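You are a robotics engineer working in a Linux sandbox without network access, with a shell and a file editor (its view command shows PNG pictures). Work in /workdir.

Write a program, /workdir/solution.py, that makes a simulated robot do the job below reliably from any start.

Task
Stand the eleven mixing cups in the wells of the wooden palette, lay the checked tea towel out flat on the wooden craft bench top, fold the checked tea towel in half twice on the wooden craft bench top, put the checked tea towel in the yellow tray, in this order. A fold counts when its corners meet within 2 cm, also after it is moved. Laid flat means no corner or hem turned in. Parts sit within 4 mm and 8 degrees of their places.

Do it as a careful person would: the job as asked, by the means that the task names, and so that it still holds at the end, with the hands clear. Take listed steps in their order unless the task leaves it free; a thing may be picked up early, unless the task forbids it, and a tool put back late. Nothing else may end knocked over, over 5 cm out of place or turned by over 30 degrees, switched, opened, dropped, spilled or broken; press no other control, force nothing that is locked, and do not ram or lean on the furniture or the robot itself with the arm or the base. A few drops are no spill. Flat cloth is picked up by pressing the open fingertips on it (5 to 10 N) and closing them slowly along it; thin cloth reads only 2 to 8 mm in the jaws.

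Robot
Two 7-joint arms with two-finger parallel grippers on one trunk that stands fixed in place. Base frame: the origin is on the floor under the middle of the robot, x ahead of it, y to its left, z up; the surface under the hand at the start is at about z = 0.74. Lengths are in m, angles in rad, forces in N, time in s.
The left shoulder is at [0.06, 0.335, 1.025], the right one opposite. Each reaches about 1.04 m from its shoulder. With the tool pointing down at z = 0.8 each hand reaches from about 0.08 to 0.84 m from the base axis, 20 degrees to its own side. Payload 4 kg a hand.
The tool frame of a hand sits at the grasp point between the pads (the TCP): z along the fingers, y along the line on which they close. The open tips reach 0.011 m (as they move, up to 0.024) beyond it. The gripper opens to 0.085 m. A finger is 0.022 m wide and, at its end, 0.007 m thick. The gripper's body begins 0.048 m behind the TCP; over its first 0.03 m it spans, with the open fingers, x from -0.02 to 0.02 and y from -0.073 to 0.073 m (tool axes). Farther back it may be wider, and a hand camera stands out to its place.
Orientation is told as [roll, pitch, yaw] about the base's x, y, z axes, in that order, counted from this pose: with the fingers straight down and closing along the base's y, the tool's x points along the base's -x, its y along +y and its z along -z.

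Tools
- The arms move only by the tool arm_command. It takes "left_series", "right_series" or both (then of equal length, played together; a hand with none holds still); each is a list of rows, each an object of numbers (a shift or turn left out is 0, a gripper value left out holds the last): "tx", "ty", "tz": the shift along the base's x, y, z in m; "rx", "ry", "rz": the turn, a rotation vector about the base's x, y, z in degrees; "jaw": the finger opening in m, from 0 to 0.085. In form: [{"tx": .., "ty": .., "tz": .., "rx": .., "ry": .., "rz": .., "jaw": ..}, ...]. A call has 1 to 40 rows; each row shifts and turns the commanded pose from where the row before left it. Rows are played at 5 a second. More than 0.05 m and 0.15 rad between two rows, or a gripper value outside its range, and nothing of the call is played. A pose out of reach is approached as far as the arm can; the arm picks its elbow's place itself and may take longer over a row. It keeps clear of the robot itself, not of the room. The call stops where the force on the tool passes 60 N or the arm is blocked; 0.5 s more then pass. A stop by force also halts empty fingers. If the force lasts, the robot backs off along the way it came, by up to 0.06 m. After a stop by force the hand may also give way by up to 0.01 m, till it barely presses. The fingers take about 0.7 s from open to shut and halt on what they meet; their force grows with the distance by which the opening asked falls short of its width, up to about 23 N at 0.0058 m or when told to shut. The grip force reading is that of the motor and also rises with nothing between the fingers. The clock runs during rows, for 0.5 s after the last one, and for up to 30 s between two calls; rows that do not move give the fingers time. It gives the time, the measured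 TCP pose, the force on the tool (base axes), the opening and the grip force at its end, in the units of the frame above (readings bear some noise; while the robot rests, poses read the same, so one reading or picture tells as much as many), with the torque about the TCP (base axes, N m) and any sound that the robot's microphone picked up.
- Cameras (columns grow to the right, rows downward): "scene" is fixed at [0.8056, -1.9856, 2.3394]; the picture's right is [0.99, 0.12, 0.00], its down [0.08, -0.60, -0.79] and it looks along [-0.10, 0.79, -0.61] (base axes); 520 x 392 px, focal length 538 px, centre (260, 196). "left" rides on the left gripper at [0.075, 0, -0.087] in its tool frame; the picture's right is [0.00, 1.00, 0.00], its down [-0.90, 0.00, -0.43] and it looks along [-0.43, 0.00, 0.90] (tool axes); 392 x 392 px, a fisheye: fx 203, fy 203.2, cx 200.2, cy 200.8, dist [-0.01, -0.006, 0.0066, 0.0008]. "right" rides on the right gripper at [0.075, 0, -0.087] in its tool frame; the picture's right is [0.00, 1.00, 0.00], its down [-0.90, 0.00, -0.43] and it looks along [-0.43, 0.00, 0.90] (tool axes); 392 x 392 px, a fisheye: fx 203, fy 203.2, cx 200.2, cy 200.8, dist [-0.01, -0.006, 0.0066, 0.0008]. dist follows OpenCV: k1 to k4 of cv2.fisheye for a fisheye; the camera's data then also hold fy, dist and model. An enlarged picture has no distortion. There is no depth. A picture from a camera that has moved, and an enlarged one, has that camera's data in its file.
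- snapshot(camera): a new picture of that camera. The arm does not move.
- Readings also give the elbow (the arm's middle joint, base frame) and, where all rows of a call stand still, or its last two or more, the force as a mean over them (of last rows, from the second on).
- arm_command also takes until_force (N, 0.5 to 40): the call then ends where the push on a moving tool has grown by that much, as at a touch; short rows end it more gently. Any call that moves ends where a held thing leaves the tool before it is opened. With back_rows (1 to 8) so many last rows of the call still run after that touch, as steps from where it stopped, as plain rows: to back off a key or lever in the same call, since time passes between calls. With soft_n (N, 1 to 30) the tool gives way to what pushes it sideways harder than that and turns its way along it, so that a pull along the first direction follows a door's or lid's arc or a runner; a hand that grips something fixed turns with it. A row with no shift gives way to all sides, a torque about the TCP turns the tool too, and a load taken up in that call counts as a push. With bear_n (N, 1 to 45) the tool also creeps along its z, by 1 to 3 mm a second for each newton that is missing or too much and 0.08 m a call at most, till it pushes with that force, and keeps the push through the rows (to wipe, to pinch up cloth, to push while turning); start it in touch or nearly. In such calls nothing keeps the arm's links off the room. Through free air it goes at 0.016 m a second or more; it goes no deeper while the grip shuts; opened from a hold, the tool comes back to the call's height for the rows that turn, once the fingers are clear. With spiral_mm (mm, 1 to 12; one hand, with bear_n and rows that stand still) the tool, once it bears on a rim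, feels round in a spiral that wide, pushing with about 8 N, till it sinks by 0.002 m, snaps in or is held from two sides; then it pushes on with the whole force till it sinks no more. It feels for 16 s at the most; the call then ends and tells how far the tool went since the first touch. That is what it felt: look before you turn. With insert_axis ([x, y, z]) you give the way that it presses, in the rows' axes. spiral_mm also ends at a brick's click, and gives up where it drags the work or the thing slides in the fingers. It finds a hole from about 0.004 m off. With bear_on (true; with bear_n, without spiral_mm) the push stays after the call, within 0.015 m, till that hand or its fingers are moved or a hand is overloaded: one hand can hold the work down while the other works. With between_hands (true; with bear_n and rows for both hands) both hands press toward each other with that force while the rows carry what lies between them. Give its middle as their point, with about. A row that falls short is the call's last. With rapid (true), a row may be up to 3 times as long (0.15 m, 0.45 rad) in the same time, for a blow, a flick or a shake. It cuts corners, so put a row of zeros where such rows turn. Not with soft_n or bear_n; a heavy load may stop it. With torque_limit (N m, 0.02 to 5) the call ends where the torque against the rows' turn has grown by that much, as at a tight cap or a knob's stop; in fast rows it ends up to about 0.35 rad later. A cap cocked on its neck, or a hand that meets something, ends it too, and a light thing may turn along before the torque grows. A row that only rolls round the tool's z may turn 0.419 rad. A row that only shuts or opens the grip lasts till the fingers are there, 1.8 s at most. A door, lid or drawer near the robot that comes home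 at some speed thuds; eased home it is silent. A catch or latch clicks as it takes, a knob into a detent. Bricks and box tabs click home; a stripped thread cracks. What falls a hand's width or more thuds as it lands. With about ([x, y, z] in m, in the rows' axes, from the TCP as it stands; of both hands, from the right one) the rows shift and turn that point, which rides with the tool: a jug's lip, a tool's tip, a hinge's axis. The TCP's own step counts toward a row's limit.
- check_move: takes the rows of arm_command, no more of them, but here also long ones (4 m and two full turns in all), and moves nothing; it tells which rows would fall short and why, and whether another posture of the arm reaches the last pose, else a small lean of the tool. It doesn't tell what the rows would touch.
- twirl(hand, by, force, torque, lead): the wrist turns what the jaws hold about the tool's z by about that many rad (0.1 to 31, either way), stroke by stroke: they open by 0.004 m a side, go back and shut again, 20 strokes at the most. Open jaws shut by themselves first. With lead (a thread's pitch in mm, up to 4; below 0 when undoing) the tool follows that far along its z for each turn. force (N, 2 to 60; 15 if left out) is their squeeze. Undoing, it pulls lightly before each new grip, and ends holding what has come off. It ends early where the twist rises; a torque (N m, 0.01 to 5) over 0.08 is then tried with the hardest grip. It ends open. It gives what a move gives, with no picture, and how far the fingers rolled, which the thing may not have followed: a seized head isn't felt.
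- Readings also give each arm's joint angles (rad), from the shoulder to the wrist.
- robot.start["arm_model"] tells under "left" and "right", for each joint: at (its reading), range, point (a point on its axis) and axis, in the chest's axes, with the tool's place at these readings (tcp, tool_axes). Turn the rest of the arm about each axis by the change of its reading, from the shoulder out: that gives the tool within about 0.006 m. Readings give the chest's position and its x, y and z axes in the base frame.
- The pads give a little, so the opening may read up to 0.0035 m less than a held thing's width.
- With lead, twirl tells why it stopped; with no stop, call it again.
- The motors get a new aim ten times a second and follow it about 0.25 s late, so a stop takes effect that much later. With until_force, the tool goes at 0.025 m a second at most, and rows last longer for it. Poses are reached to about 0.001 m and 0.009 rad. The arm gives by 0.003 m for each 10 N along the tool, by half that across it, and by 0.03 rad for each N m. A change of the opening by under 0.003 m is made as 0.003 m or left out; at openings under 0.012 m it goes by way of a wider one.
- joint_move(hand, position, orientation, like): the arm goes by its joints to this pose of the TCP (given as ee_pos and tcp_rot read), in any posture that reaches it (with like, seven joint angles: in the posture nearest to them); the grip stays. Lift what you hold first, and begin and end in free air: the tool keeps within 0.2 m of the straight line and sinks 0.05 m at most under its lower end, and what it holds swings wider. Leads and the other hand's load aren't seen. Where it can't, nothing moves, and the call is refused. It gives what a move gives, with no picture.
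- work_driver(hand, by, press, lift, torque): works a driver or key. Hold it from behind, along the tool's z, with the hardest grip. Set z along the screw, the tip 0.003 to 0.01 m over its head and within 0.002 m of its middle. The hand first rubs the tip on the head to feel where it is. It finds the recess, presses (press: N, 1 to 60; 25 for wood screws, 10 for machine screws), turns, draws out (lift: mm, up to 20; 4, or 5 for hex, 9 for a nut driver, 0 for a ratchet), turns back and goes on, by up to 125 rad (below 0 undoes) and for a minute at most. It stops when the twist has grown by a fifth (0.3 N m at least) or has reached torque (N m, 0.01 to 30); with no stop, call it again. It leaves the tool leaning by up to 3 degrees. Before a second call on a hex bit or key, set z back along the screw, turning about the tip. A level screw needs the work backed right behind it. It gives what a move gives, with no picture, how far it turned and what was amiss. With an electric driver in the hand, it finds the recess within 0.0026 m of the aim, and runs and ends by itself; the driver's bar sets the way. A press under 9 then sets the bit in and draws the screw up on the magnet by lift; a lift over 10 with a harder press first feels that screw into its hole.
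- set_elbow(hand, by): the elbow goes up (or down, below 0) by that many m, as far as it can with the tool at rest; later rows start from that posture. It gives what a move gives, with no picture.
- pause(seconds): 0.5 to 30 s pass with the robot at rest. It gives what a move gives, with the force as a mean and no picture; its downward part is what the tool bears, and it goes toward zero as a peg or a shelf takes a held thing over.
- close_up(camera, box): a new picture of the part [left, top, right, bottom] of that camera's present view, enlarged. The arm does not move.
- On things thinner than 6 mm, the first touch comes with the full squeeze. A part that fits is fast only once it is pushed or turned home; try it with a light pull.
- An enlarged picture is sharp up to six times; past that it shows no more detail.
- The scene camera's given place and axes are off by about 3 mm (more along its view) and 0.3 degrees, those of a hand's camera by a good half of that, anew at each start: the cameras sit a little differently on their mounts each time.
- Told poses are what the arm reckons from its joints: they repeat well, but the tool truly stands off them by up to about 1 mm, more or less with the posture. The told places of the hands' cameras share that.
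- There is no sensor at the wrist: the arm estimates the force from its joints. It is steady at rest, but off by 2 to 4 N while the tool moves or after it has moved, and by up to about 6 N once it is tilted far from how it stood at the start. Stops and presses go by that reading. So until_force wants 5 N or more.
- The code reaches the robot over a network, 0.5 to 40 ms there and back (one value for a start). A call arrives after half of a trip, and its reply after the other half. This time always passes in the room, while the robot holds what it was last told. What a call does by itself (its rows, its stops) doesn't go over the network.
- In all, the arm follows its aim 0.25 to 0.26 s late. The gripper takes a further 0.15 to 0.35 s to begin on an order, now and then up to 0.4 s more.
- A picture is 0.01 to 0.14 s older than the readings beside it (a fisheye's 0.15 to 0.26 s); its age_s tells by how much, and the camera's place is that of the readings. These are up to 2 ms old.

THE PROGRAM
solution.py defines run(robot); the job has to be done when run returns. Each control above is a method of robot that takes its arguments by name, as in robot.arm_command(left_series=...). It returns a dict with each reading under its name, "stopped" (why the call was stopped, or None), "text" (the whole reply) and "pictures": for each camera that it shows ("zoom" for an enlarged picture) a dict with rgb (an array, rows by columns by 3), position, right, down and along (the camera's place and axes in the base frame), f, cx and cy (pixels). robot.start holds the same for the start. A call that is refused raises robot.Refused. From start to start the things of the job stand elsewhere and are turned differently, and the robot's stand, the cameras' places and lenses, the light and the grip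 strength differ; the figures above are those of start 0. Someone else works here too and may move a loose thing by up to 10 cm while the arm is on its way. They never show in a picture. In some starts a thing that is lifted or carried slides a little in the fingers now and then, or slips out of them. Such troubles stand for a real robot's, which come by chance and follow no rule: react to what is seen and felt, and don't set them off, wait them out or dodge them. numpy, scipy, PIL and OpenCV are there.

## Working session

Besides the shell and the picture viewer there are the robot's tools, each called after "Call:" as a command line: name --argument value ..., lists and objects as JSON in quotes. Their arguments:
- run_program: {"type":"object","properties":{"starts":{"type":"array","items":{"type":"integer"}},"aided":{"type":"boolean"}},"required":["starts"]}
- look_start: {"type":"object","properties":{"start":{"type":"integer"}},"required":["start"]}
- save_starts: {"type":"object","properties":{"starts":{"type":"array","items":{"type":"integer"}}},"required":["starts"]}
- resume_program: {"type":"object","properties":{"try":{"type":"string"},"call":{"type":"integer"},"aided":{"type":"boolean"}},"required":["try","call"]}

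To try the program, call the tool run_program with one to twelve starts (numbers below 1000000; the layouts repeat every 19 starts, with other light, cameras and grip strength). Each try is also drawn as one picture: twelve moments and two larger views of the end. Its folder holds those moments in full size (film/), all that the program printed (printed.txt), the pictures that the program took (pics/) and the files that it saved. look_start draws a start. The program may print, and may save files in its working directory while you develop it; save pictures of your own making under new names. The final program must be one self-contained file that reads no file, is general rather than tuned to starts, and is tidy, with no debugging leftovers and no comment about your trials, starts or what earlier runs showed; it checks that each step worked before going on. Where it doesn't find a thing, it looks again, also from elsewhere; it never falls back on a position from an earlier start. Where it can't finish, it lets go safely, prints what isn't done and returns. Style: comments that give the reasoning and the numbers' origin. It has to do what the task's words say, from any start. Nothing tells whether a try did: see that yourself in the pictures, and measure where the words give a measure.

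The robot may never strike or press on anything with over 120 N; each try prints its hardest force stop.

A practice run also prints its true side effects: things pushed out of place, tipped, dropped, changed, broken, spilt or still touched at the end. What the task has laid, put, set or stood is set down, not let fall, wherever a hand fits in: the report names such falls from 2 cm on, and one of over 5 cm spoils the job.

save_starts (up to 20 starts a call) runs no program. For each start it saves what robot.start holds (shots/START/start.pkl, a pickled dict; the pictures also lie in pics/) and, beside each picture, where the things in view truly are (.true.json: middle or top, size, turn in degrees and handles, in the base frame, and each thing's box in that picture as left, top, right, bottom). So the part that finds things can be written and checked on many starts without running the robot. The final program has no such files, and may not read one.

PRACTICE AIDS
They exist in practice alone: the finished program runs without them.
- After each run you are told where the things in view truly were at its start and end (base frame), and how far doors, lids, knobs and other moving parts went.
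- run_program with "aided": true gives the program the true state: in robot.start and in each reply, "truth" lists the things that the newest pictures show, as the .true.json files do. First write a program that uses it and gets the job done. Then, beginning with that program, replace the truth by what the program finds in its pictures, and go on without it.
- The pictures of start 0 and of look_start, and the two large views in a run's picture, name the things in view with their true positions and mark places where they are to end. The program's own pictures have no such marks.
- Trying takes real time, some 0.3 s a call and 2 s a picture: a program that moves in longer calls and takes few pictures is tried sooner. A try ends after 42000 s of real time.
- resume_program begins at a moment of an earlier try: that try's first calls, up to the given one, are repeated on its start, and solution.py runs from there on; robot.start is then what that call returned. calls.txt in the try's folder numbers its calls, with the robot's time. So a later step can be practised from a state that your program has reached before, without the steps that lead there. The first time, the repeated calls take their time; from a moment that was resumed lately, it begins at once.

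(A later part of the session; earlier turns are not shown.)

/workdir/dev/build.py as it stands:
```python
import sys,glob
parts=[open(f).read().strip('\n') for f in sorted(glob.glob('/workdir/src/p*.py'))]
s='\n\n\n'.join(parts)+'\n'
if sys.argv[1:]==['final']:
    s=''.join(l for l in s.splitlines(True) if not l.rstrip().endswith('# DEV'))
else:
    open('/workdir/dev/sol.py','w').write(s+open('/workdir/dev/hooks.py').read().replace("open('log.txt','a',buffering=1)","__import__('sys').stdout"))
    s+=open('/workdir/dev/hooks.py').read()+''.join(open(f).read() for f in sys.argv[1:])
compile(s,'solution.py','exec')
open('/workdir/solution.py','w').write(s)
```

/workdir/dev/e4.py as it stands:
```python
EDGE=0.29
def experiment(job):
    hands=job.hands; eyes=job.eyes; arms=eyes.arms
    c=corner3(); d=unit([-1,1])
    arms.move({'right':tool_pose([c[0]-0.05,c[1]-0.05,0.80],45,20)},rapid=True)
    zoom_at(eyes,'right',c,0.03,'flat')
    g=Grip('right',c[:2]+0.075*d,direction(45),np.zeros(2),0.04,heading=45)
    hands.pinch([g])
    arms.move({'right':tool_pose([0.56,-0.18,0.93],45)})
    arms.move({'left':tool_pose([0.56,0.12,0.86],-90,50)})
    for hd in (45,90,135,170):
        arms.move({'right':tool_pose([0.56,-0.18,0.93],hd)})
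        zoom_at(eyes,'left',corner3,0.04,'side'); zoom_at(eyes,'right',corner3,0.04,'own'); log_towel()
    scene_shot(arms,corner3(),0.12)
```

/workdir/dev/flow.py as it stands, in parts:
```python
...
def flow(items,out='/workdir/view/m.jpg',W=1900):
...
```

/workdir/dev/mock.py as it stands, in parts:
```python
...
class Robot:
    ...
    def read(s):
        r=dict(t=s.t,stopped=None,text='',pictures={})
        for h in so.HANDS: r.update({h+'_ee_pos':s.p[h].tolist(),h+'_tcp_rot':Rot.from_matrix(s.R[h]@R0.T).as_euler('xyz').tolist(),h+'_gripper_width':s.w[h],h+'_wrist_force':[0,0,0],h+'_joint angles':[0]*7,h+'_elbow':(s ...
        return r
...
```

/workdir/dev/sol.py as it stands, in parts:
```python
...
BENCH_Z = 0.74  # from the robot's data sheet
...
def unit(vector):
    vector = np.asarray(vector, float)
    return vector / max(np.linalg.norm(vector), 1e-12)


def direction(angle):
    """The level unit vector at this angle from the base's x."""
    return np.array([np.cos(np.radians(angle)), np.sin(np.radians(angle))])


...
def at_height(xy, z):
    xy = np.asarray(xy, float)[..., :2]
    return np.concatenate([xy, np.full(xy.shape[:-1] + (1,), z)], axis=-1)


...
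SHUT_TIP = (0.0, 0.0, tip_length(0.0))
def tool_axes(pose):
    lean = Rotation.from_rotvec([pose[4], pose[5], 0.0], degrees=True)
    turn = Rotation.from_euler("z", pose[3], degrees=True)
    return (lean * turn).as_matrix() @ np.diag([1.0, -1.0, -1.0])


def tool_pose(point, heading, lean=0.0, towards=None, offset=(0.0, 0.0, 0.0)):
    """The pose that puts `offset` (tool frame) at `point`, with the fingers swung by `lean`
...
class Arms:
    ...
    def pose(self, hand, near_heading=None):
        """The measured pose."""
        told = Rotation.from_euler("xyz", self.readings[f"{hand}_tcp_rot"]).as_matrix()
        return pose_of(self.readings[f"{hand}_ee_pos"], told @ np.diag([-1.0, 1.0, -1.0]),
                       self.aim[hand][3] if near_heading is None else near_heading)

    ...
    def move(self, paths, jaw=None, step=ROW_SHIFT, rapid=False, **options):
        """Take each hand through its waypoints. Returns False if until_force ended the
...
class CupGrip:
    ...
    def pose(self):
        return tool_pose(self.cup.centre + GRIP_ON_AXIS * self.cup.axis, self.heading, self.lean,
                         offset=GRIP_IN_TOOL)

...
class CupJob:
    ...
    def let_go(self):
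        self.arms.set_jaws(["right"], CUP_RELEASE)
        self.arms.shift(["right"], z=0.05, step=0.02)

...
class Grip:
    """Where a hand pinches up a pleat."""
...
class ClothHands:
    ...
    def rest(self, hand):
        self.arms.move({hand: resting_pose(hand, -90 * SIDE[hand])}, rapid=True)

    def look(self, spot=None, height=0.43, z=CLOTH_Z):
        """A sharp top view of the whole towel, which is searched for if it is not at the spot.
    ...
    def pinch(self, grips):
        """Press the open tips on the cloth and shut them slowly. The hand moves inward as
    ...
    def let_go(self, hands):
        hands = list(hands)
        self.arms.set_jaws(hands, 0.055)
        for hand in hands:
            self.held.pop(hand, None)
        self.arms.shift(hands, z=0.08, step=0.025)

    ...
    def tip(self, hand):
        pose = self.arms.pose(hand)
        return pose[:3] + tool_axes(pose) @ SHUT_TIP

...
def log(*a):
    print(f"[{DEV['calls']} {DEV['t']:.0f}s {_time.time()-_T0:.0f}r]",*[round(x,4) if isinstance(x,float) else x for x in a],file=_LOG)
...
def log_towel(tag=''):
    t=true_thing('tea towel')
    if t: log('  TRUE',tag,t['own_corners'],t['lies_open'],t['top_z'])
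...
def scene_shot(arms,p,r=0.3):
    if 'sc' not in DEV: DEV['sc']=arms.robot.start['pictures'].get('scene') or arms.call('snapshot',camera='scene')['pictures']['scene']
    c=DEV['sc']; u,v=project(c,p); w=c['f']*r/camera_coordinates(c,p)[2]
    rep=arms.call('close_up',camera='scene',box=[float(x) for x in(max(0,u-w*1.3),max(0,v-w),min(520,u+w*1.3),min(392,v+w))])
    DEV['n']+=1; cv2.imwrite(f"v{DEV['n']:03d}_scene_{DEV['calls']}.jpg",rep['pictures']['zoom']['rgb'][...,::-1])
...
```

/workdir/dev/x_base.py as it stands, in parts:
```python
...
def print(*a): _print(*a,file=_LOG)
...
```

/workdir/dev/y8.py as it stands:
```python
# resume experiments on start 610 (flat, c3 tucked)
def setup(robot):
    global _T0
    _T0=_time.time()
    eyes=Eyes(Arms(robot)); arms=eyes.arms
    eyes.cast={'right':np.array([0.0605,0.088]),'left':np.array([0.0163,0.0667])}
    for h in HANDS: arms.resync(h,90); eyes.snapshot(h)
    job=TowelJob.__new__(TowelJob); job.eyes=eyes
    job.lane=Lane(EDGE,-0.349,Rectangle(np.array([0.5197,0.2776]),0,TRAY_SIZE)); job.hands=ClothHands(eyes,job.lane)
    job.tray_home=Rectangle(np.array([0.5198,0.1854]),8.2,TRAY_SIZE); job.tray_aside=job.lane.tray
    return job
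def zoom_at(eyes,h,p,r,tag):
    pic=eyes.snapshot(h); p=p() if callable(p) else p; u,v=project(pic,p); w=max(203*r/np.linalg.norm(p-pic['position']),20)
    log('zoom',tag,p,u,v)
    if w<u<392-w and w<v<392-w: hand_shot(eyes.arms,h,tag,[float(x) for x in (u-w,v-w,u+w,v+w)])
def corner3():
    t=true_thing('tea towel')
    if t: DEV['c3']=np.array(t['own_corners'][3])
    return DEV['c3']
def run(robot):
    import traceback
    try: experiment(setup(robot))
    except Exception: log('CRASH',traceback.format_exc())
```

```bash
cd /workdir; cat runs/028_start610/log.txt | cut -c1-200; python3 dev/flow.py 0.9 runs/028_start610/v*.jpg
```

```text
[5 256s 23r] zoom flat [ 0.661 -0.286  0.741] 200.9651 146.9663
[9 265s 162r] pinched [('right', array([ 0.608, -0.233]), 0.002, array([-1.1, -0.2,  9. ]), 0.7652)]
[10 266s 184r]   lifted [0.002]
[12 273s 327r]   ELBOW y 0.4798
[12 273s 327r]   !! arm_command stopped in row 16 (left hand): the arm was blocked (upper arm on something outside); the commanded pose is now
[12 273s 327r] CRASH Traceback (most recent call last):
  File "solution.py", line 2127, in run
    try: experiment(setup(robot))
         ~~~~~~~~~~^^^^^^^^^^^^^^
  File "solution.py", line 2138, in experiment
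    arms.move({'left':tool_pose([0.56,0.12,0.86],-90,50)})
    ~~~~~~~~~^^^^^^^^^^^^^^^^^^^^^^^^^^^^^^^^^^^^^^^^^^^^^
  File "solution.py", line 275, in move
    raise (Slipped if "left the tool" in why else Trouble)(why)
<run_path>.Trouble: stopped in row 16 (left hand): the arm was blocked (upper arm on something outside); the commanded pose is now the measured one

(355, 355, 3)
```

View /workdir/view/m.jpg

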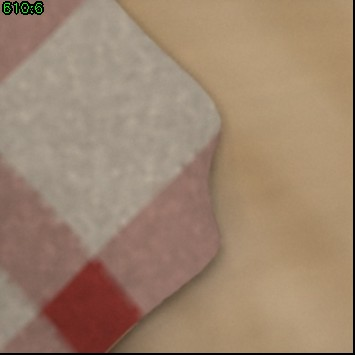

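```bash
cd /workdir && sed -i "s/tool_pose(\[0.56,0.12,0.86\],-90,50)/tool_pose([0.38,0.05,0.81],-45,25)/; s/\[0.56,-0.18,0.93\]/[0.56,-0.18,0.97]/g" dev/e4.py && python3 dev/build.py dev/y8.py dev/e4.py
```

```text
(no output)
```

Call:
resume_program --try "027_start610" --call 154 --aided true

```text
start 610: the program ran to its end; ended at 272 s after 12 calls; force stops 0; side effects: towel tray was pushed out of place; cup towel is still touched; picture: runs/029_start610/film.png
truly, at the start (base frame, m): mixing cup middle [0.368, -0.381, 0.764], turned -90.0 degrees; mixing cup middle [0.368, -0.447, 0.764], turned -90.0 degrees; mixing cup middle [0.336, -0.522, 0.764], turned 130.0 degrees; mixing cup middle [0.368, -0.579, 0.764], turned -90.0 degrees; mixing cup middle [0.424, -0.414, 0.764], turned -90.0 degrees; mixing cup middle [0.424, -0.48, 0.764], turned -90.0 degrees; mixing cup middle [0.424, -0.546, 0.764], turned -90.0 degrees; mixing cup middle [0.427, -0.349, 0.764], turned -12.0 degrees; mixing cup middle [0.48, -0.447, 0.764], turned -90.0 degrees; mixing cup middle [0.48, -0.513, 0.764], turned -90.0 degrees; mixing cup middle [0.474, -0.596, 0.764], turned -4.0 degrees; checked tea towel middle [0.599, -0.192, 0.761], its own corners [[0.572, -0.221, 0.741], [0.534, -0.131, 0.776], [0.591, -0.073, 0.741], [0.679, -0.295, 0.741]], 28% lying open; wooden craft bench top top [0.695, -0.155, 0.74], turned -90.0 degrees; towel tray top [0.519, 0.185, 0.744], turned -82.0 degrees; cup board middle [0.51, -0.48, 0.748], turned -90.0 degrees; wooden palette middle [0.6, -0.48, 0.758], turned -90.0 degrees
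truly, at the end (base frame, m): mixing cup middle [0.368, -0.381, 0.764], turned -90.0 degrees; mixing cup middle [0.368, -0.579, 0.764], turned -90.0 degrees; mixing cup middle [0.424, -0.48, 0.764], turned -90.0 degrees; mixing cup middle [0.424, -0.546, 0.764], turned -90.0 degrees; mixing cup middle [0.48, -0.447, 0.764], turned -90.0 degrees; mixing cup middle [0.48, -0.513, 0.764], turned -90.0 degrees; mixing cup middle [0.474, -0.596, 0.764], turned -4.0 degrees; checked tea towel middle [0.543, -0.123, 0.81], its own corners [[0.569, -0.23, 0.762], [0.416, 0.031, 0.741], [0.703, -0.017, 0.747], [0.564, -0.178, 0.876]], 49% lying open; wooden craft bench top top [0.695, -0.155, 0.74], turned -90.0 degrees; towel tray top [0.519, 0.277, 0.744], turned -90.0 degrees; yellow tray middle [0.519, 0.277, 0.752], turned -90.0 degrees; wooden palette middle [0.6, -0.48, 0.758], turned -90.0 degrees; cup board middle [0.51, -0.48, 0.748], turned -90.0 degrees
```

```bash
cd /workdir; cat runs/029_start610/log.txt | cut -c1-200; python3 dev/flow.py 0.9 runs/029_start610/v*.jpg
```

```text
[5 256s 15r] zoom flat [ 0.661 -0.286  0.741] 201.6245 147.0107
[9 263s 57r] pinched [('right', array([ 0.608, -0.233]), 0.002, array([-0.6,  1.1,  7.9]), 0.7652)]
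[10 265s 69r]   lifted [0.002]
[12 272s 134r]   ELBOW y 0.4809
[12 272s 134r]   !! arm_command stopped in row 21 (left hand): the arm was blocked (upper arm on something outside); the commanded pose is now
[12 272s 134r] CRASH Traceback (most recent call last):
  File "solution.py", line 2127, in run
    try: experiment(setup(robot))
         ~~~~~~~~~~^^^^^^^^^^^^^^
  File "solution.py", line 2138, in experiment
    arms.move({'left':tool_pose([0.38,0.05,0.81],-45,25)})
    ~~~~~~~~~^^^^^^^^^^^^^^^^^^^^^^^^^^^^^^^^^^^^^^^^^^^^^
  File "solution.py", line 275, in move
    raise (Slipped if "left the tool" in why else Trouble)(why)
<run_path>.Trouble: stopped in row 21 (left hand): the arm was blocked (upper arm on something outside); the commanded pose is now the measured one

(355, 355, 3)
```

View /workdir/view/m.jpg

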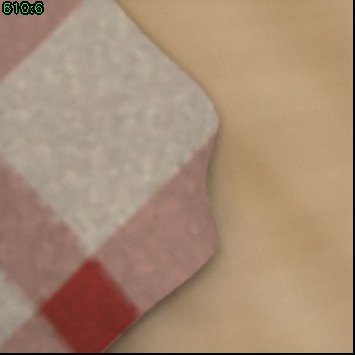

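```bash
cd /workdir && cat > dev/e4.py <<'E'
EDGE=0.297
def experiment(job):
    hands=job.hands; eyes=job.eyes; arms=eyes.arms
    c=corner3(); d=unit([-1,1])
    g=Grip('right',c[:2]+0.075*d,direction(45),np.zeros(2),0.04,heading=45)
    hands.pinch([g])
    arms.move({'right':tool_pose([0.56,-0.18,0.89],45,30,90,SHUT_TIP)})
    arms.move({'left':tool_pose([0.52,-0.04,0.88],0)},jaw=0.0,rapid=True)
    for hd in (45,0,-45,-90,-135):
        arms.move({'right':tool_pose([0.56,-0.18,0.89],hd,30,90,SHUT_TIP)})
        zoom_at(eyes,'left',corner3,0.04,'side'); zoom_at(eyes,'right',corner3,0.04,'own'); log_towel()
        scene_shot(arms,corner3(),0.08)
E
python3 dev/build.py dev/y8.py dev/e4.py
```

```text
(no output)
```

Call:
resume_program --try "027_start610" --call 154 --aided true

```text
start 610: the program ran to its end; ended at 269 s after 8 calls; force stops 0; side effects: towel tray was pushed out of place; cup towel is still touched; picture: runs/030_start610/film.png
truly, at the start (base frame, m): mixing cup middle [0.368, -0.381, 0.764], turned -90.0 degrees; mixing cup middle [0.368, -0.447, 0.764], turned -90.0 degrees; mixing cup middle [0.336, -0.522, 0.764], turned 130.0 degrees; mixing cup middle [0.368, -0.579, 0.764], turned -90.0 degrees; mixing cup middle [0.424, -0.414, 0.764], turned -90.0 degrees; mixing cup middle [0.424, -0.48, 0.764], turned -90.0 degrees; mixing cup middle [0.424, -0.546, 0.764], turned -90.0 degrees; mixing cup middle [0.427, -0.349, 0.764], turned -12.0 degrees; mixing cup middle [0.48, -0.447, 0.764], turned -90.0 degrees; mixing cup middle [0.48, -0.513, 0.764], turned -90.0 degrees; mixing cup middle [0.474, -0.596, 0.764], turned -4.0 degrees; checked tea towel middle [0.599, -0.192, 0.761], its own corners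 [[0.572, -0.221, 0.741], [0.534, -0.131, 0.776], [0.591, -0.073, 0.741], [0.679, -0.295, 0.741]], 28% lying open; wooden craft bench top top [0.695, -0.155, 0.74], turned -90.0 degrees; towel tray top [0.519, 0.185, 0.744], turned -82.0 degrees; cup board middle [0.51, -0.48, 0.748], turned -90.0 degrees; wooden palette middle [0.6, -0.48, 0.758], turned -90.0 degrees
truly, at the end (base frame, m): mixing cup middle [0.368, -0.381, 0.764], turned -90.0 degrees; mixing cup middle [0.368, -0.447, 0.764], turned -90.0 degrees; mixing cup middle [0.336, -0.522, 0.764], turned 130.0 degrees; mixing cup middle [0.427, -0.349, 0.764], turned -12.0 degrees; mixing cup middle [0.474, -0.596, 0.764], turned -4.0 degrees; checked tea towel middle [0.527, -0.095, 0.783], its own corners [[0.477, -0.285, 0.743], [0.393, 0.067, 0.741], [0.682, 0.055, 0.746], [0.566, -0.166, 0.822]], 64% lying open; wooden craft bench top top [0.695, -0.155, 0.74], turned -90.0 degrees; towel tray top [0.519, 0.277, 0.744], turned -90.0 degrees; yellow tray middle [0.519, 0.277, 0.752], turned -90.0 degrees; wooden palette middle [0.6, -0.48, 0.758], turned -90.0 degrees; cup board middle [0.51, -0.48, 0.748], turned -90.0 degrees
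```

```bash
cd /workdir; cat runs/030_start610/log.txt | cut -c1-200; python3 dev/flow.py 0.8 runs/030_start610/v*.jpg
```

```text
[5 262s 49r] pinched [('right', array([ 0.608, -0.233]), 0.002, array([-1.5,  0.9,  9.8]), 0.7652)]
[6 262s 58r]   lifted [0.002]
[8 269s 111r]   !! arm_command  left hand out of reach, approached as far as the arm can: row 22 (row 22: joint 6, 7 at its end (1 is at the shoulder); short by 0.011 m and 0.122 rad)
[8 269s 111r] CRASH Traceback (most recent call last):
  File "solution.py", line 2127, in run
    try: experiment(setup(robot))
         ~~~~~~~~~~^^^^^^^^^^^^^^
  File "solution.py", line 2136, in experiment
    arms.move({'left':tool_pose([0.52,-0.04,0.88],0)},jaw=0.0,rapid=True)
    ~~~~~~~~~^^^^^^^^^^^^^^^^^^^^^^^^^^^^^^^^^^^^^^^^^^^^^^^^^^^^^^^^^^^^
  File "solution.py", line 275, in move
    raise (Slipped if "left the tool" in why else Trouble)(why)
<run_path>.Trouble: left hand out of reach, approached as far as the arm can: row 22 (row 22: joint 6, 7 at its end (1 is at the shoulder); short by 0.011 m and 0.122 rad)
[ WARN:0@0.016] global loadsave.cpp:275 findDecoder imread_('runs/030_start610/v*.jpg'): can't open/read file: check file path/integrity
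Traceback (most recent call last):
  File "/workdir/dev/flow.py", line 24, in <module>
    flow(items)
    ~~~~^^^^^^^
  File "/workdir/dev/flow.py", line 9, in flow
    rows=[r for r in rows if r]; M=np.zeros((sum(max(i.shape[0] for i in r)+2 for r in rows),max(sum(i.shape[1]+2 for i in r) for r in rows),3),np.uint8); y=0
                                                                                             ~~~^^^^^^^^^^^^^^^^^^^^^^^^^^^^^^^^^^^^^^^^^^^^
ValueError: max() iterable argument is empty
```

View /workdir/view/m.jpg

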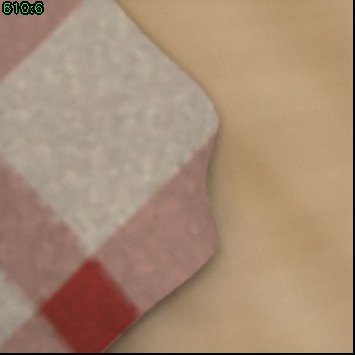

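```bash
cd /workdir && sed -i 's/arms.resync(h,90)/arms.resync(h,-45*SIDE[h])/' dev/y8.py && python3 dev/build.py dev/y8.py dev/e4.py
```

```text
(no output)
```

Call:
resume_program --try "027_start610" --call 154 --aided true

```text
start 610: the program ran to its end; ended at 281 s after 44 calls; force stops 0; side effects: towel tray was pushed out of place; cup towel is still touched; picture: runs/031_start610/film.png
truly, at the start (base frame, m): mixing cup middle [0.368, -0.381, 0.764], turned -90.0 degrees; mixing cup middle [0.368, -0.447, 0.764], turned -90.0 degrees; mixing cup middle [0.336, -0.522, 0.764], turned 130.0 degrees; mixing cup middle [0.368, -0.579, 0.764], turned -90.0 degrees; mixing cup middle [0.424, -0.414, 0.764], turned -90.0 degrees; mixing cup middle [0.424, -0.48, 0.764], turned -90.0 degrees; mixing cup middle [0.424, -0.546, 0.764], turned -90.0 degrees; mixing cup middle [0.427, -0.349, 0.764], turned -12.0 degrees; mixing cup middle [0.48, -0.447, 0.764], turned -90.0 degrees; mixing cup middle [0.48, -0.513, 0.764], turned -90.0 degrees; mixing cup middle [0.474, -0.596, 0.764], turned -4.0 degrees; checked tea towel middle [0.599, -0.192, 0.761], its own corners [[0.572, -0.221, 0.741], [0.534, -0.131, 0.776], [0.591, -0.073, 0.741], [0.679, -0.295, 0.741]], 28% lying open; wooden craft bench top top [0.695, -0.155, 0.74], turned -90.0 degrees; towel tray top [0.519, 0.185, 0.744], turned -82.0 degrees; cup board middle [0.51, -0.48, 0.748], turned -90.0 degrees; wooden palette middle [0.6, -0.48, 0.758], turned -90.0 degrees
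truly, at the end (base frame, m): mixing cup middle [0.368, -0.381, 0.764], turned -90.0 degrees; mixing cup middle [0.368, -0.447, 0.764], turned -90.0 degrees; mixing cup middle [0.336, -0.522, 0.764], turned 130.0 degrees; mixing cup middle [0.368, -0.579, 0.764], turned -90.0 degrees; mixing cup middle [0.424, -0.414, 0.764], turned -90.0 degrees; mixing cup middle [0.424, -0.48, 0.764], turned -90.0 degrees; mixing cup middle [0.424, -0.546, 0.764], turned -90.0 degrees; mixing cup middle [0.427, -0.349, 0.764], turned -12.0 degrees; mixing cup middle [0.474, -0.596, 0.764], turned -4.0 degrees; checked tea towel middle [0.546, -0.1, 0.786], its own corners [[0.483, -0.174, 0.748], [0.425, 0.042, 0.741], [0.703, -0.012, 0.747], [0.554, -0.154, 0.816]], 43% lying open; wooden craft bench top top [0.695, -0.155, 0.74], turned -90.0 degrees; towel tray top [0.519, 0.277, 0.744], turned -90.0 degrees; wooden palette middle [0.6, -0.48, 0.758], turned -90.0 degrees; cup board middle [0.51, -0.48, 0.748], turned -90.0 degrees; yellow tray middle [0.519, 0.277, 0.752], turned -90.0 degrees
```

```bash
cd /workdir; cat runs/031_start610/log.txt | cut -c1-200; python3 dev/flow.py 0.8 runs/031_start610/v*.jpg
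```

```text
[5 262s 82r] pinched [('right', array([ 0.608, -0.233]), 0.002, array([-0.8,  0.3,  8.2]), 0.7652)]
[6 263s 102r]   lifted [0.002]
[11 269s 166r] zoom side [ 0.572 -0.169  0.813] 342.0744 151.3779
[13 269s 169r] zoom own [ 0.572 -0.169  0.813] 229.071 199.6471
[14 269s 170r]   TRUE  [[0.473, -0.29, 0.741], [0.392, 0.07, 0.741], [0.682, 0.051, 0.746], [0.572, -0.169, 0.813]] 0.65 0.906
[19 272s 197r] zoom side [ 0.553 -0.182  0.809] 345.5277 170.5316
[21 272s 199r] zoom own [ 0.553 -0.182  0.809] 243.1039 197.306
[22 272s 200r]   TRUE  [[0.503, -0.268, 0.741], [0.398, 0.066, 0.741], [0.687, 0.038, 0.747], [0.553, -0.182, 0.809]] 0.61 0.9
[26 275s 231r] zoom side [ 0.531 -0.168  0.815] 333.8002 193.1279
[28 275s 233r] zoom own [ 0.531 -0.168  0.815] 239.5042 191.3719
[29 275s 234r]   TRUE  [[0.519, -0.241, 0.744], [0.406, 0.062, 0.741], [0.693, 0.021, 0.746], [0.531, -0.168, 0.815]] 0.57 0.908
[33 278s 266r] zoom side [ 0.526 -0.151  0.824] 323.8215 201.8052
[35 278s 268r] zoom own [ 0.526 -0.151  0.824] 234.9468 183.2787
[36 278s 270r]   TRUE  [[0.522, -0.205, 0.741], [0.413, 0.056, 0.741], [0.697, 0.006, 0.746], [0.526, -0.151, 0.824]] 0.5 0.911
[40 281s 311r] zoom side [ 0.554 -0.154  0.816] 328.3977 169.6796
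[42 281s 313r] zoom own [ 0.554 -0.154  0.816] 193.8613 174.4013
[43 281s 314r]   TRUE  [[0.483, -0.174, 0.748], [0.425, 0.042, 0.741], [0.703, -0.012, 0.747], [0.554, -0.154, 0.816]] 0.43 0.907
(948, 1784, 3)
```

View /workdir/view/m.jpg

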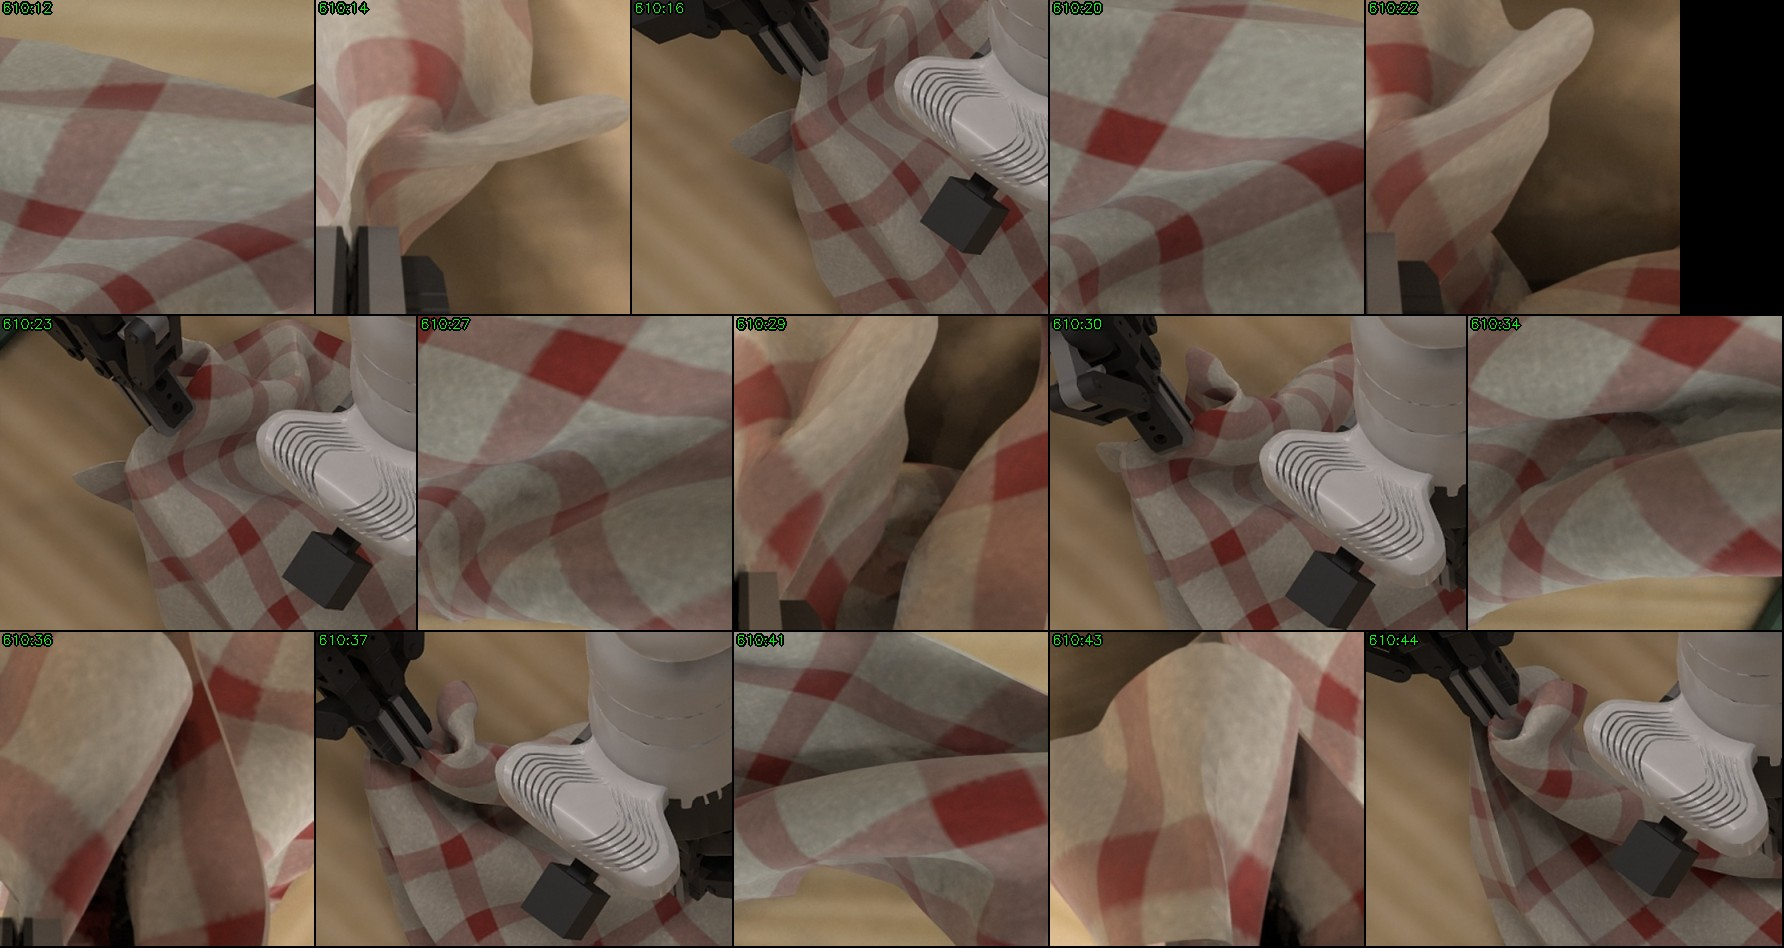

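```bash
cd /workdir && cat > dev/e4.py <<'E'
EDGE=0.297
def experiment(job):
    hands=job.hands; eyes=job.eyes; arms=eyes.arms
    d=unit([-1,1]); c=corner3()[:2]-0.023*d; p=c+0.055*d
    g=Grip('right',p,d,np.zeros(2),0.04,heading=-45)
    def see(tag): zoom_at(eyes,'right',corner3,0.04,tag); log_towel(); scene_shot(arms,corner3(),0.05)
    def at(out,h,lean): return tool_pose(at_height(p-out*d,BENCH_Z+h+0.011*abs(direction(lean)[1])),-45,lean,offset=SHUT_TIP)
    hands.pinch([g]); see('up')
    arms.move({'right':at(0.04,0.004,25)},step=0.01); see('out')
    arms.move({'right':at(0.025,0.004,14)},step=0.004); see('mid')
    arms.move({'right':at(0.01,0.004,3)},step=0.004); see('mid')
    arms.move({'right':at(0.0,0.004,-4)},step=0.004); see('back')
    hands.let_go(['right']); see('free')
    hands.look()
E
python3 dev/build.py dev/y8.py dev/e4.py; cat > dev/l610.sh <<'E'
cd /workdir; d=$(ls -d runs/*_start610 | tail -1); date; grep -v zoom $d/log.txt | cut -c1-200; python3 dev/flow.py 0.65 $d/v*.jpg
E
```

```text
(no output)
```

Call:
resume_program --try "027_start610" --call 154 --aided true

```text
start 610: the program ran to its end; ended at 290 s after 47 calls; force stops 0; side effects: towel tray was pushed out of place; picture: runs/032_start610/film.png
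truly, at the start (base frame, m): mixing cup middle [0.368, -0.381, 0.764], turned -90.0 degrees; mixing cup middle [0.368, -0.447, 0.764], turned -90.0 degrees; mixing cup middle [0.336, -0.522, 0.764], turned 130.0 degrees; mixing cup middle [0.368, -0.579, 0.764], turned -90.0 degrees; mixing cup middle [0.424, -0.414, 0.764], turned -90.0 degrees; mixing cup middle [0.424, -0.48, 0.764], turned -90.0 degrees; mixing cup middle [0.424, -0.546, 0.764], turned -90.0 degrees; mixing cup middle [0.427, -0.349, 0.764], turned -12.0 degrees; mixing cup middle [0.48, -0.447, 0.764], turned -90.0 degrees; mixing cup middle [0.48, -0.513, 0.764], turned -90.0 degrees; mixing cup middle [0.474, -0.596, 0.764], turned -4.0 degrees; checked tea towel middle [0.599, -0.192, 0.761], its own corners [[0.572, -0.221, 0.741], [0.534, -0.131, 0.776], [0.591, -0.073, 0.741], [0.679, -0.295, 0.741]], 28% lying open; wooden craft bench top top [0.695, -0.155, 0.74], turned -90.0 degrees; towel tray top [0.519, 0.185, 0.744], turned -82.0 degrees; cup board middle [0.51, -0.48, 0.748], turned -90.0 degrees; wooden palette middle [0.6, -0.48, 0.758], turned -90.0 degrees
truly, at the end (base frame, m): mixing cup middle [0.368, -0.381, 0.764], turned -90.0 degrees; mixing cup middle [0.368, -0.447, 0.764], turned -90.0 degrees; mixing cup middle [0.336, -0.522, 0.764], turned 130.0 degrees; mixing cup middle [0.368, -0.579, 0.764], turned -90.0 degrees; mixing cup middle [0.424, -0.414, 0.764], turned -90.0 degrees; mixing cup middle [0.424, -0.48, 0.764], turned -90.0 degrees; mixing cup middle [0.424, -0.546, 0.764], turned -90.0 degrees; mixing cup middle [0.427, -0.349, 0.764], turned -12.0 degrees; mixing cup middle [0.48, -0.447, 0.764], turned -90.0 degrees; mixing cup middle [0.48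, -0.513, 0.764], turned -90.0 degrees; mixing cup middle [0.474, -0.596, 0.764], turned -4.0 degrees; checked tea towel middle [0.559, -0.138, 0.743], its own corners [[0.433, -0.34, 0.747], [0.409, 0.041, 0.741], [0.7, 0.055, 0.748], [0.678, -0.296, 0.741]], 93% lying open; wooden craft bench top top [0.695, -0.155, 0.74], turned -90.0 degrees; towel tray top [0.519, 0.277, 0.744], turned -90.0 degrees; yellow tray middle [0.519, 0.277, 0.752], turned -90.0 degrees; cup board middle [0.51, -0.48, 0.748], turned -90.0 degrees
```

```bash
sh /workdir/dev/l610.sh
```

```text
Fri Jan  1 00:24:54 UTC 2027
[5 266s 109r] pinched [('right', array([ 0.6384, -0.2634]), 0.002, array([ 0.2, -0.3,  8.4]), 0.7655)]
[6 267s 122r]   lifted [0.002]
[9 268s 138r]   TRUE  [[0.402, -0.304, 0.746], [0.392, 0.079, 0.741], [0.685, 0.083, 0.747], [0.659, -0.289, 0.754]] 0.93 0.766
[15 271s 181r]   TRUE  [[0.432, -0.341, 0.746], [0.409, 0.041, 0.741], [0.701, 0.054, 0.747], [0.687, -0.317, 0.758]] 0.94 0.77
[20 273s 206r]   TRUE  [[0.432, -0.341, 0.747], [0.409, 0.041, 0.741], [0.701, 0.054, 0.747], [0.679, -0.306, 0.752]] 0.93 0.764
[25 275s 230r]   TRUE  [[0.432, -0.341, 0.747], [0.409, 0.041, 0.741], [0.701, 0.055, 0.748], [0.665, -0.299, 0.745]] 0.92 0.766
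[30 277s 255r]   TRUE  [[0.432, -0.341, 0.747], [0.409, 0.041, 0.741], [0.701, 0.055, 0.748], [0.657, -0.291, 0.741]] 0.91 0.769
[36 281s 281r]   TRUE  [[0.433, -0.34, 0.747], [0.409, 0.041, 0.741], [0.7, 0.055, 0.748], [0.678, -0.296, 0.741]] 0.93 0.768
[47 290s 316r] look [([0.412, 0.04], 1, 0.37), ([0.68, -0.301], 1, 0.4)] hems []
[47 290s 316r]   TRUE  [[0.433, -0.34, 0.747], [0.409, 0.041, 0.741], [0.7, 0.055, 0.748], [0.678, -0.296, 0.741]] 0.93 0.768
(753, 1791, 3)
```

View /workdir/view/m.jpg

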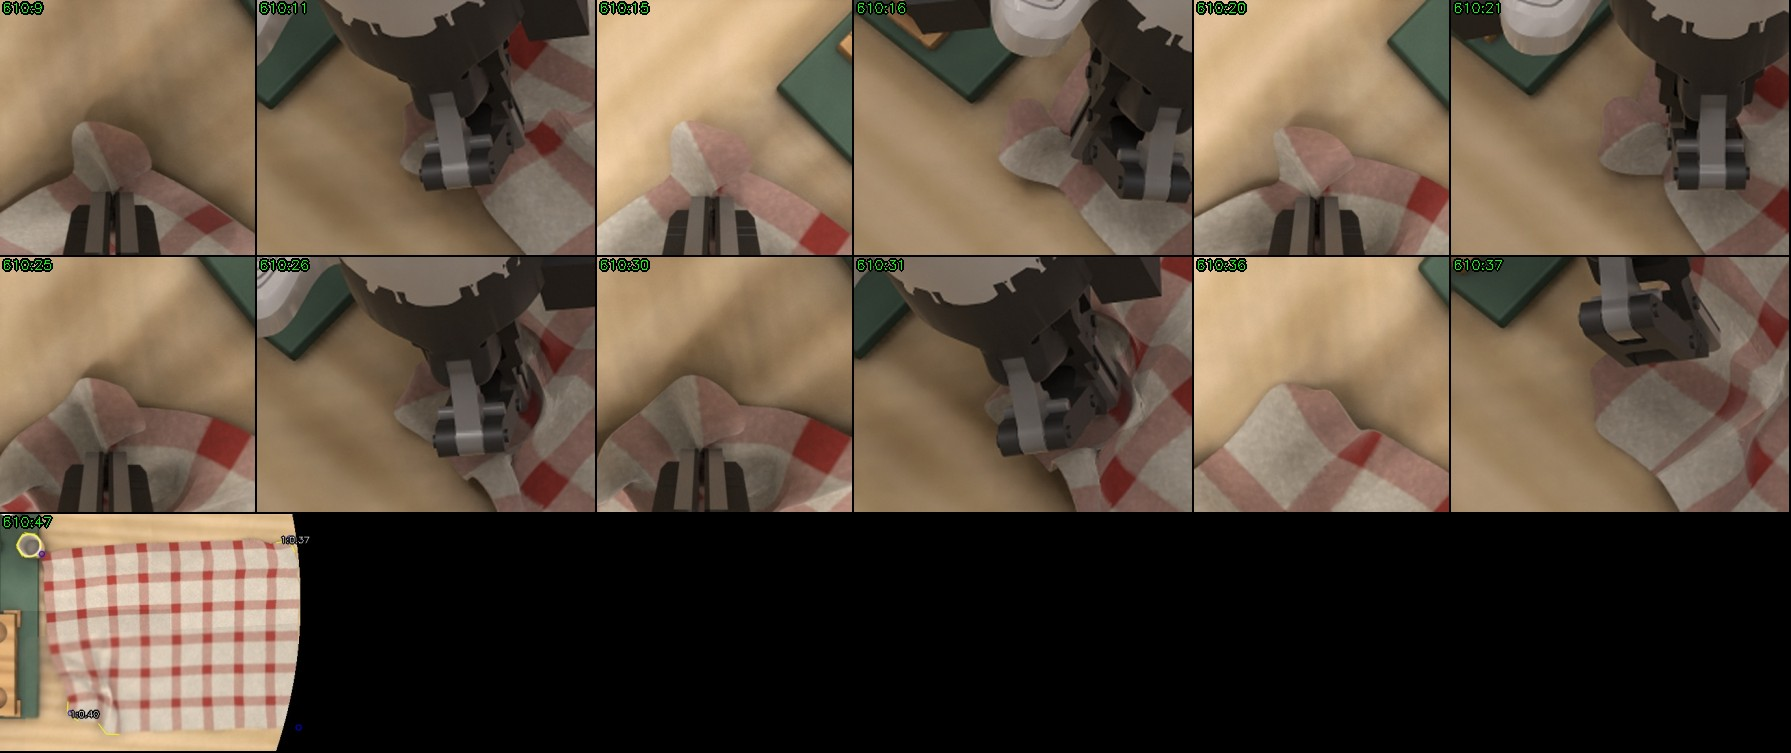

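```bash
cd /workdir && cat > dev/e4.py <<'E'
EDGE=0.297
def experiment(job):
    hands=job.hands; eyes=job.eyes; arms=eyes.arms
    d=unit([-1,1]); c=corner3()[:2]-0.023*d; p=c+0.055*d
    g=Grip('right',p,d,np.zeros(2),0.04,heading=-45)
    def rel():
        q=arms.pose('right'); log('in tool',((corner3()-hands.tip('right'))@tool_axes(q)*1000).round())
    def see(tag): zoom_at(eyes,'right',corner3,0.03,tag); rel()
    def inspect():
        arms.move({'right':tool_pose([0.58,-0.16,0.90],45,0,offset=SHUT_TIP)})
        arms.move({'left':tool_pose([0.41,0.01,0.785],-45,50)},jaw=0.085,rapid=True)
        for hd,lean in((45,0),(80,15),(110,25)):
            arms.move({'right':tool_pose([0.58,-0.16,0.90],hd,lean,offset=SHUT_TIP)})
            zoom_at(eyes,'left',corner3,0.03,'side'); rel()
        hands.rest('left')
    hands.pinch([g]); see('up'); inspect()
    at=lambda y,z,lean=0: tool_pose([0.52,y,z],90,lean,offset=SHUT_TIP)
    arms.move({'left':tool_pose([0.36,0.36,1.12],0)})
    arms.move({'right':[at(0.154,0.81),at(0.154,0.78)]}); see('over')
    arms.move({'right':at(0.154,0.762)},step=0.005); see('on')
    for y in (0.140,0.130,0.120,0.10):
        arms.move({'right':at(y,0.760)},step=0.003); see('pull')
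    inspect()
E
python3 dev/build.py dev/y8.py dev/e4.py
```

```text
(no output)
```

Call:
resume_program --try "027_start610" --call 154 --aided true

```text
start 610: the program ran to its end; ended at 286 s after 22 calls; force stops 0; side effects: towel tray was pushed out of place; cup towel is still touched; picture: runs/033_start610/film.png
truly, at the start (base frame, m): mixing cup middle [0.368, -0.381, 0.764], turned -90.0 degrees; mixing cup middle [0.368, -0.447, 0.764], turned -90.0 degrees; mixing cup middle [0.336, -0.522, 0.764], turned 130.0 degrees; mixing cup middle [0.368, -0.579, 0.764], turned -90.0 degrees; mixing cup middle [0.424, -0.414, 0.764], turned -90.0 degrees; mixing cup middle [0.424, -0.48, 0.764], turned -90.0 degrees; mixing cup middle [0.424, -0.546, 0.764], turned -90.0 degrees; mixing cup middle [0.427, -0.349, 0.764], turned -12.0 degrees; mixing cup middle [0.48, -0.447, 0.764], turned -90.0 degrees; mixing cup middle [0.48, -0.513, 0.764], turned -90.0 degrees; mixing cup middle [0.474, -0.596, 0.764], turned -4.0 degrees; checked tea towel middle [0.599, -0.192, 0.761], its own corners [[0.572, -0.221, 0.741], [0.534, -0.131, 0.776], [0.591, -0.073, 0.741], [0.679, -0.295, 0.741]], 28% lying open; wooden craft bench top top [0.695, -0.155, 0.74], turned -90.0 degrees; towel tray top [0.519, 0.185, 0.744], turned -82.0 degrees; cup board middle [0.51, -0.48, 0.748], turned -90.0 degrees; wooden palette middle [0.6, -0.48, 0.758], turned -90.0 degrees
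truly, at the end (base frame, m): mixing cup middle [0.368, -0.381, 0.764], turned -90.0 degrees; mixing cup middle [0.368, -0.447, 0.764], turned -90.0 degrees; mixing cup middle [0.336, -0.522, 0.764], turned 130.0 degrees; mixing cup middle [0.368, -0.579, 0.764], turned -90.0 degrees; mixing cup middle [0.424, -0.414, 0.764], turned -90.0 degrees; mixing cup middle [0.424, -0.48, 0.764], turned -90.0 degrees; mixing cup middle [0.424, -0.546, 0.764], turned -90.0 degrees; mixing cup middle [0.427, -0.349, 0.764], turned -12.0 degrees; mixing cup middle [0.48, -0.447, 0.764], turned -90.0 degrees; mixing cup middle [0.48, -0.513, 0.764], turned -90.0 degrees; mixing cup middle [0.474, -0.596, 0.764], turned -4.0 degrees; checked tea towel middle [0.533, -0.079, 0.771], its own corners [[0.502, -0.273, 0.741], [0.392, 0.078, 0.741], [0.684, 0.083, 0.748], [0.584, -0.13, 0.917]], 66% lying open; wooden craft bench top top [0.695, -0.155, 0.74], turned -90.0 degrees; towel tray top [0.519, 0.277, 0.744], turned -90.0 degrees; yellow tray middle [0.519, 0.277, 0.752], turned -90.0 degrees; wooden palette middle [0.6, -0.48, 0.758], turned -90.0 degrees
```

```bash
sh /workdir/dev/l610.sh
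```

```text
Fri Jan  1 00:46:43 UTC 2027
[5 264s 98r] pinched [('right', array([ 0.6384, -0.2634]), 0.002, array([-0.7, -0.1,  9.9]), 0.7655)]
[6 265s 113r]   lifted [0.002]
[9 266s 130r] in tool [33.  4.  1.]
[14 274s 249r] in tool [31. 11. -7.]
[17 277s 295r] in tool [31. 12. -6.]
[20 280s 347r] in tool [30. 14. -4.]
[20 280s 347r]   elbow left [ 0.0907  0.1121 -0.0348]
[22 286s 472r]   ELBOW y 0.4788
[22 286s 472r]   !! arm_command stopped in row 8 (left hand): the arm was blocked (upper arm on something outside); the commanded pose is now 
[22 286s 472r] CRASH Traceback (most recent call last):
  File "solution.py", line 2127, in run
    try: experiment(setup(robot))
         ~~~~~~~~~~^^^^^^^^^^^^^^
  File "solution.py", line 2144, in experiment
    hands.pinch([g]); see('up'); inspect()
                                 ~~~~~~~^^
  File "solution.py", line 2143, in inspect
    hands.rest('left')
    ~~~~~~~~~~^^^^^^^^
  File "solution.py", line 1429, in rest
    self.arms.move({hand: resting_pose(hand, -90 * SIDE[hand])}, rapid=True)
    ~~~~~~~~~~~~~~^^^^^^^^^^^^^^^^^^^^^^^^^^^^^^^^^^^^^^^^^^^^^^^^^^^^^^^^^^
  File "solution.py", line 275, in move
    raise (Slipped if "left the tool" in why else Trouble)(why)
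<run_path>.Trouble: stopped in row 8 (left hand): the arm was blocked (upper arm on something outside); the commanded pose is now the measured one

(257, 257, 3)
```

View /workdir/view/m.jpg

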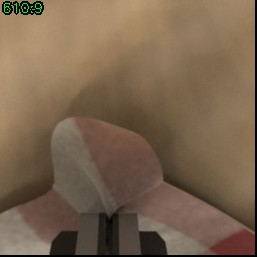

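```bash
cd /workdir; grep zoom runs/033_start610/log.txt; ls runs/033_start610/pics | head -30; python3 - <<'E'
import glob,re
for d in sorted(glob.glob('/workdir/runs/02[67]_start*')):
    L=open(d+'/log.txt').read().splitlines()
    by=[float(re.findall(r'array\(\[ *[-\d.]+ *, *([-\d.]+)',l)[0]) for l in L if 'green board' in l][-1]
    mode='';out=[]
    for l in L:
        if '== ' in l: mode=l.split('== ')[1][:7]
        if 'ELBOW y' in l: out.append((l[1:].split()[0],mode,l.split()[-1]))
    print(d[-3:],'limit',round(by+0.958,3),out[-3:],'guards',sum('  elbow left' in l for l in L))
E
```

```text
[8 266s 128r] zoom up [ 0.659 -0.289  0.754] 206.094 183.4049
[14 274s 249r] zoom side [ 0.61  -0.146  0.906] 171.1618 -36.7496
[17 277s 295r] zoom side [ 0.596 -0.135  0.914] 170.7619 -44.7914
[20 280s 347r] zoom side [ 0.584 -0.132  0.916] 176.6765 -48.0249
185_zoom.json
185_zoom.png
186_left.json
186_left.png
187_right.json
187_right.png
194_right.json
194_right.png
195_zoom.json
195_zoom.png
200_left.json
200_left.png
203_left.json
203_left.png
206_left.json
206_left.png
570 limit 0.63 [('522', 'carry', '0.4189')] guards 2
572 limit 0.479 [] guards 0
573 limit 0.53 [] guards 0
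574 limit 0.579 [] guards 2
576 limit 0.628 [] guards 0
578 limit 0.479 [] guards 0
580 limit 0.479 [] guards 0
581 limit 0.477 [] guards 0
583 limit 0.529 [] guards 0
585 limit 0.479 [] guards 0
587 limit 0.579 [] guards 0
588 limit 0.581 [] guards 0
588 limit 0.581 [] guards 0
609 limit 0.53 [] guards 0
610 limit 0.479 [] guards 0
612 limit 0.581 [] guards 1
613 limit 0.526 [] guards 0
614 limit 0.626 [] guards 1
616 limit 0.479 [] guards 0
617 limit 0.528 [] guards 0
619 limit 0.479 [] guards 0
624 limit 0.532 [] guards 0
626 limit 0.58 [] guards 0
633 limit 0.631 [] guards 1
```

```bash
cd /workdir && cat > dev/e4.py <<'E'
EDGE=0.297
def experiment(job):
    hands=job.hands; eyes=job.eyes; arms=eyes.arms
    d=unit([-1,1]); c=corner3()[:2]-0.023*d; p=c+0.065*d
    g=Grip('right',p,d,np.zeros(2),0.04,heading=-45)
    def rel():
        q=arms.pose('right'); log('in tool',((corner3()-hands.tip('right'))@tool_axes(q)*1000).round(),corner3())
    def see(tag): zoom_at(eyes,'right',corner3,0.03,tag); rel()
    hands.pinch([g]); see('up')
    at=lambda y,z,lean=0: tool_pose([0.50,y,z],90,lean,offset=SHUT_TIP)
    arms.move({'left':tool_pose([0.50,0.38,0.93],0)},rapid=True)
    arms.move({'right':[tool_pose([0.60,-0.2,0.85],0),at(0.154,0.82),at(0.154,0.785)]}); see('over'); zoom_at(eyes,'left',corner3,0.03,'side')
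    arms.move({'right':at(0.154,0.762)},step=0.005); see('on')
    for y in (0.135,0.125,0.115,0.105,0.09):
        arms.move({'right':at(y,0.758)},step=0.003); see('pull')
    arms.move({'right':at(0.11,0.83,45)}); see('after'); zoom_at(eyes,'left',corner3,0.03,'side')
E
python3 dev/build.py dev/y8.py dev/e4.py
```

```text
(no output)
```

Call:
resume_program --try "027_start610" --call 154 --aided true

```text
start 610: the program ran to its end; ended at 273 s after 11 calls; force stops 0; side effects: towel tray was pushed out of place; picture: runs/034_start610/film.png
truly, at the start (base frame, m): mixing cup middle [0.368, -0.381, 0.764], turned -90.0 degrees; mixing cup middle [0.368, -0.447, 0.764], turned -90.0 degrees; mixing cup middle [0.336, -0.522, 0.764], turned 130.0 degrees; mixing cup middle [0.368, -0.579, 0.764], turned -90.0 degrees; mixing cup middle [0.424, -0.414, 0.764], turned -90.0 degrees; mixing cup middle [0.424, -0.48, 0.764], turned -90.0 degrees; mixing cup middle [0.424, -0.546, 0.764], turned -90.0 degrees; mixing cup middle [0.427, -0.349, 0.764], turned -12.0 degrees; mixing cup middle [0.48, -0.447, 0.764], turned -90.0 degrees; mixing cup middle [0.48, -0.513, 0.764], turned -90.0 degrees; mixing cup middle [0.474, -0.596, 0.764], turned -4.0 degrees; checked tea towel middle [0.599, -0.192, 0.761], its own corners [[0.572, -0.221, 0.741], [0.534, -0.131, 0.776], [0.591, -0.073, 0.741], [0.679, -0.295, 0.741]], 28% lying open; wooden craft bench top top [0.695, -0.155, 0.74], turned -90.0 degrees; towel tray top [0.519, 0.185, 0.744], turned -82.0 degrees; cup board middle [0.51, -0.48, 0.748], turned -90.0 degrees; wooden palette middle [0.6, -0.48, 0.758], turned -90.0 degrees
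truly, at the end (base frame, m): mixing cup middle [0.368, -0.381, 0.764], turned -90.0 degrees; mixing cup middle [0.368, -0.447, 0.764], turned -90.0 degrees; mixing cup middle [0.336, -0.522, 0.764], turned 130.0 degrees; mixing cup middle [0.368, -0.579, 0.764], turned -90.0 degrees; mixing cup middle [0.424, -0.414, 0.764], turned -90.0 degrees; mixing cup middle [0.424, -0.48, 0.764], turned -90.0 degrees; mixing cup middle [0.424, -0.546, 0.764], turned -90.0 degrees; mixing cup middle [0.427, -0.349, 0.764], turned -12.0 degrees; mixing cup middle [0.48, -0.447, 0.764], turned -90.0 degrees; mixing cup middle [0.48, -0.513, 0.764], turned -90.0 degrees; mixing cup middle [0.474, -0.596, 0.764], turned -4.0 degrees; checked tea towel middle [0.511, 0.009, 0.747], its own corners [[0.517, -0.104, 0.745], [0.394, 0.079, 0.741], [0.687, 0.08, 0.747], [0.507, 0.123, 0.741]], 42% lying open; wooden craft bench top top [0.695, -0.155, 0.74], turned -90.0 degrees; towel tray top [0.519, 0.277, 0.744], turned -90.0 degrees; yellow tray middle [0.519, 0.277, 0.752], turned -90.0 degrees
```

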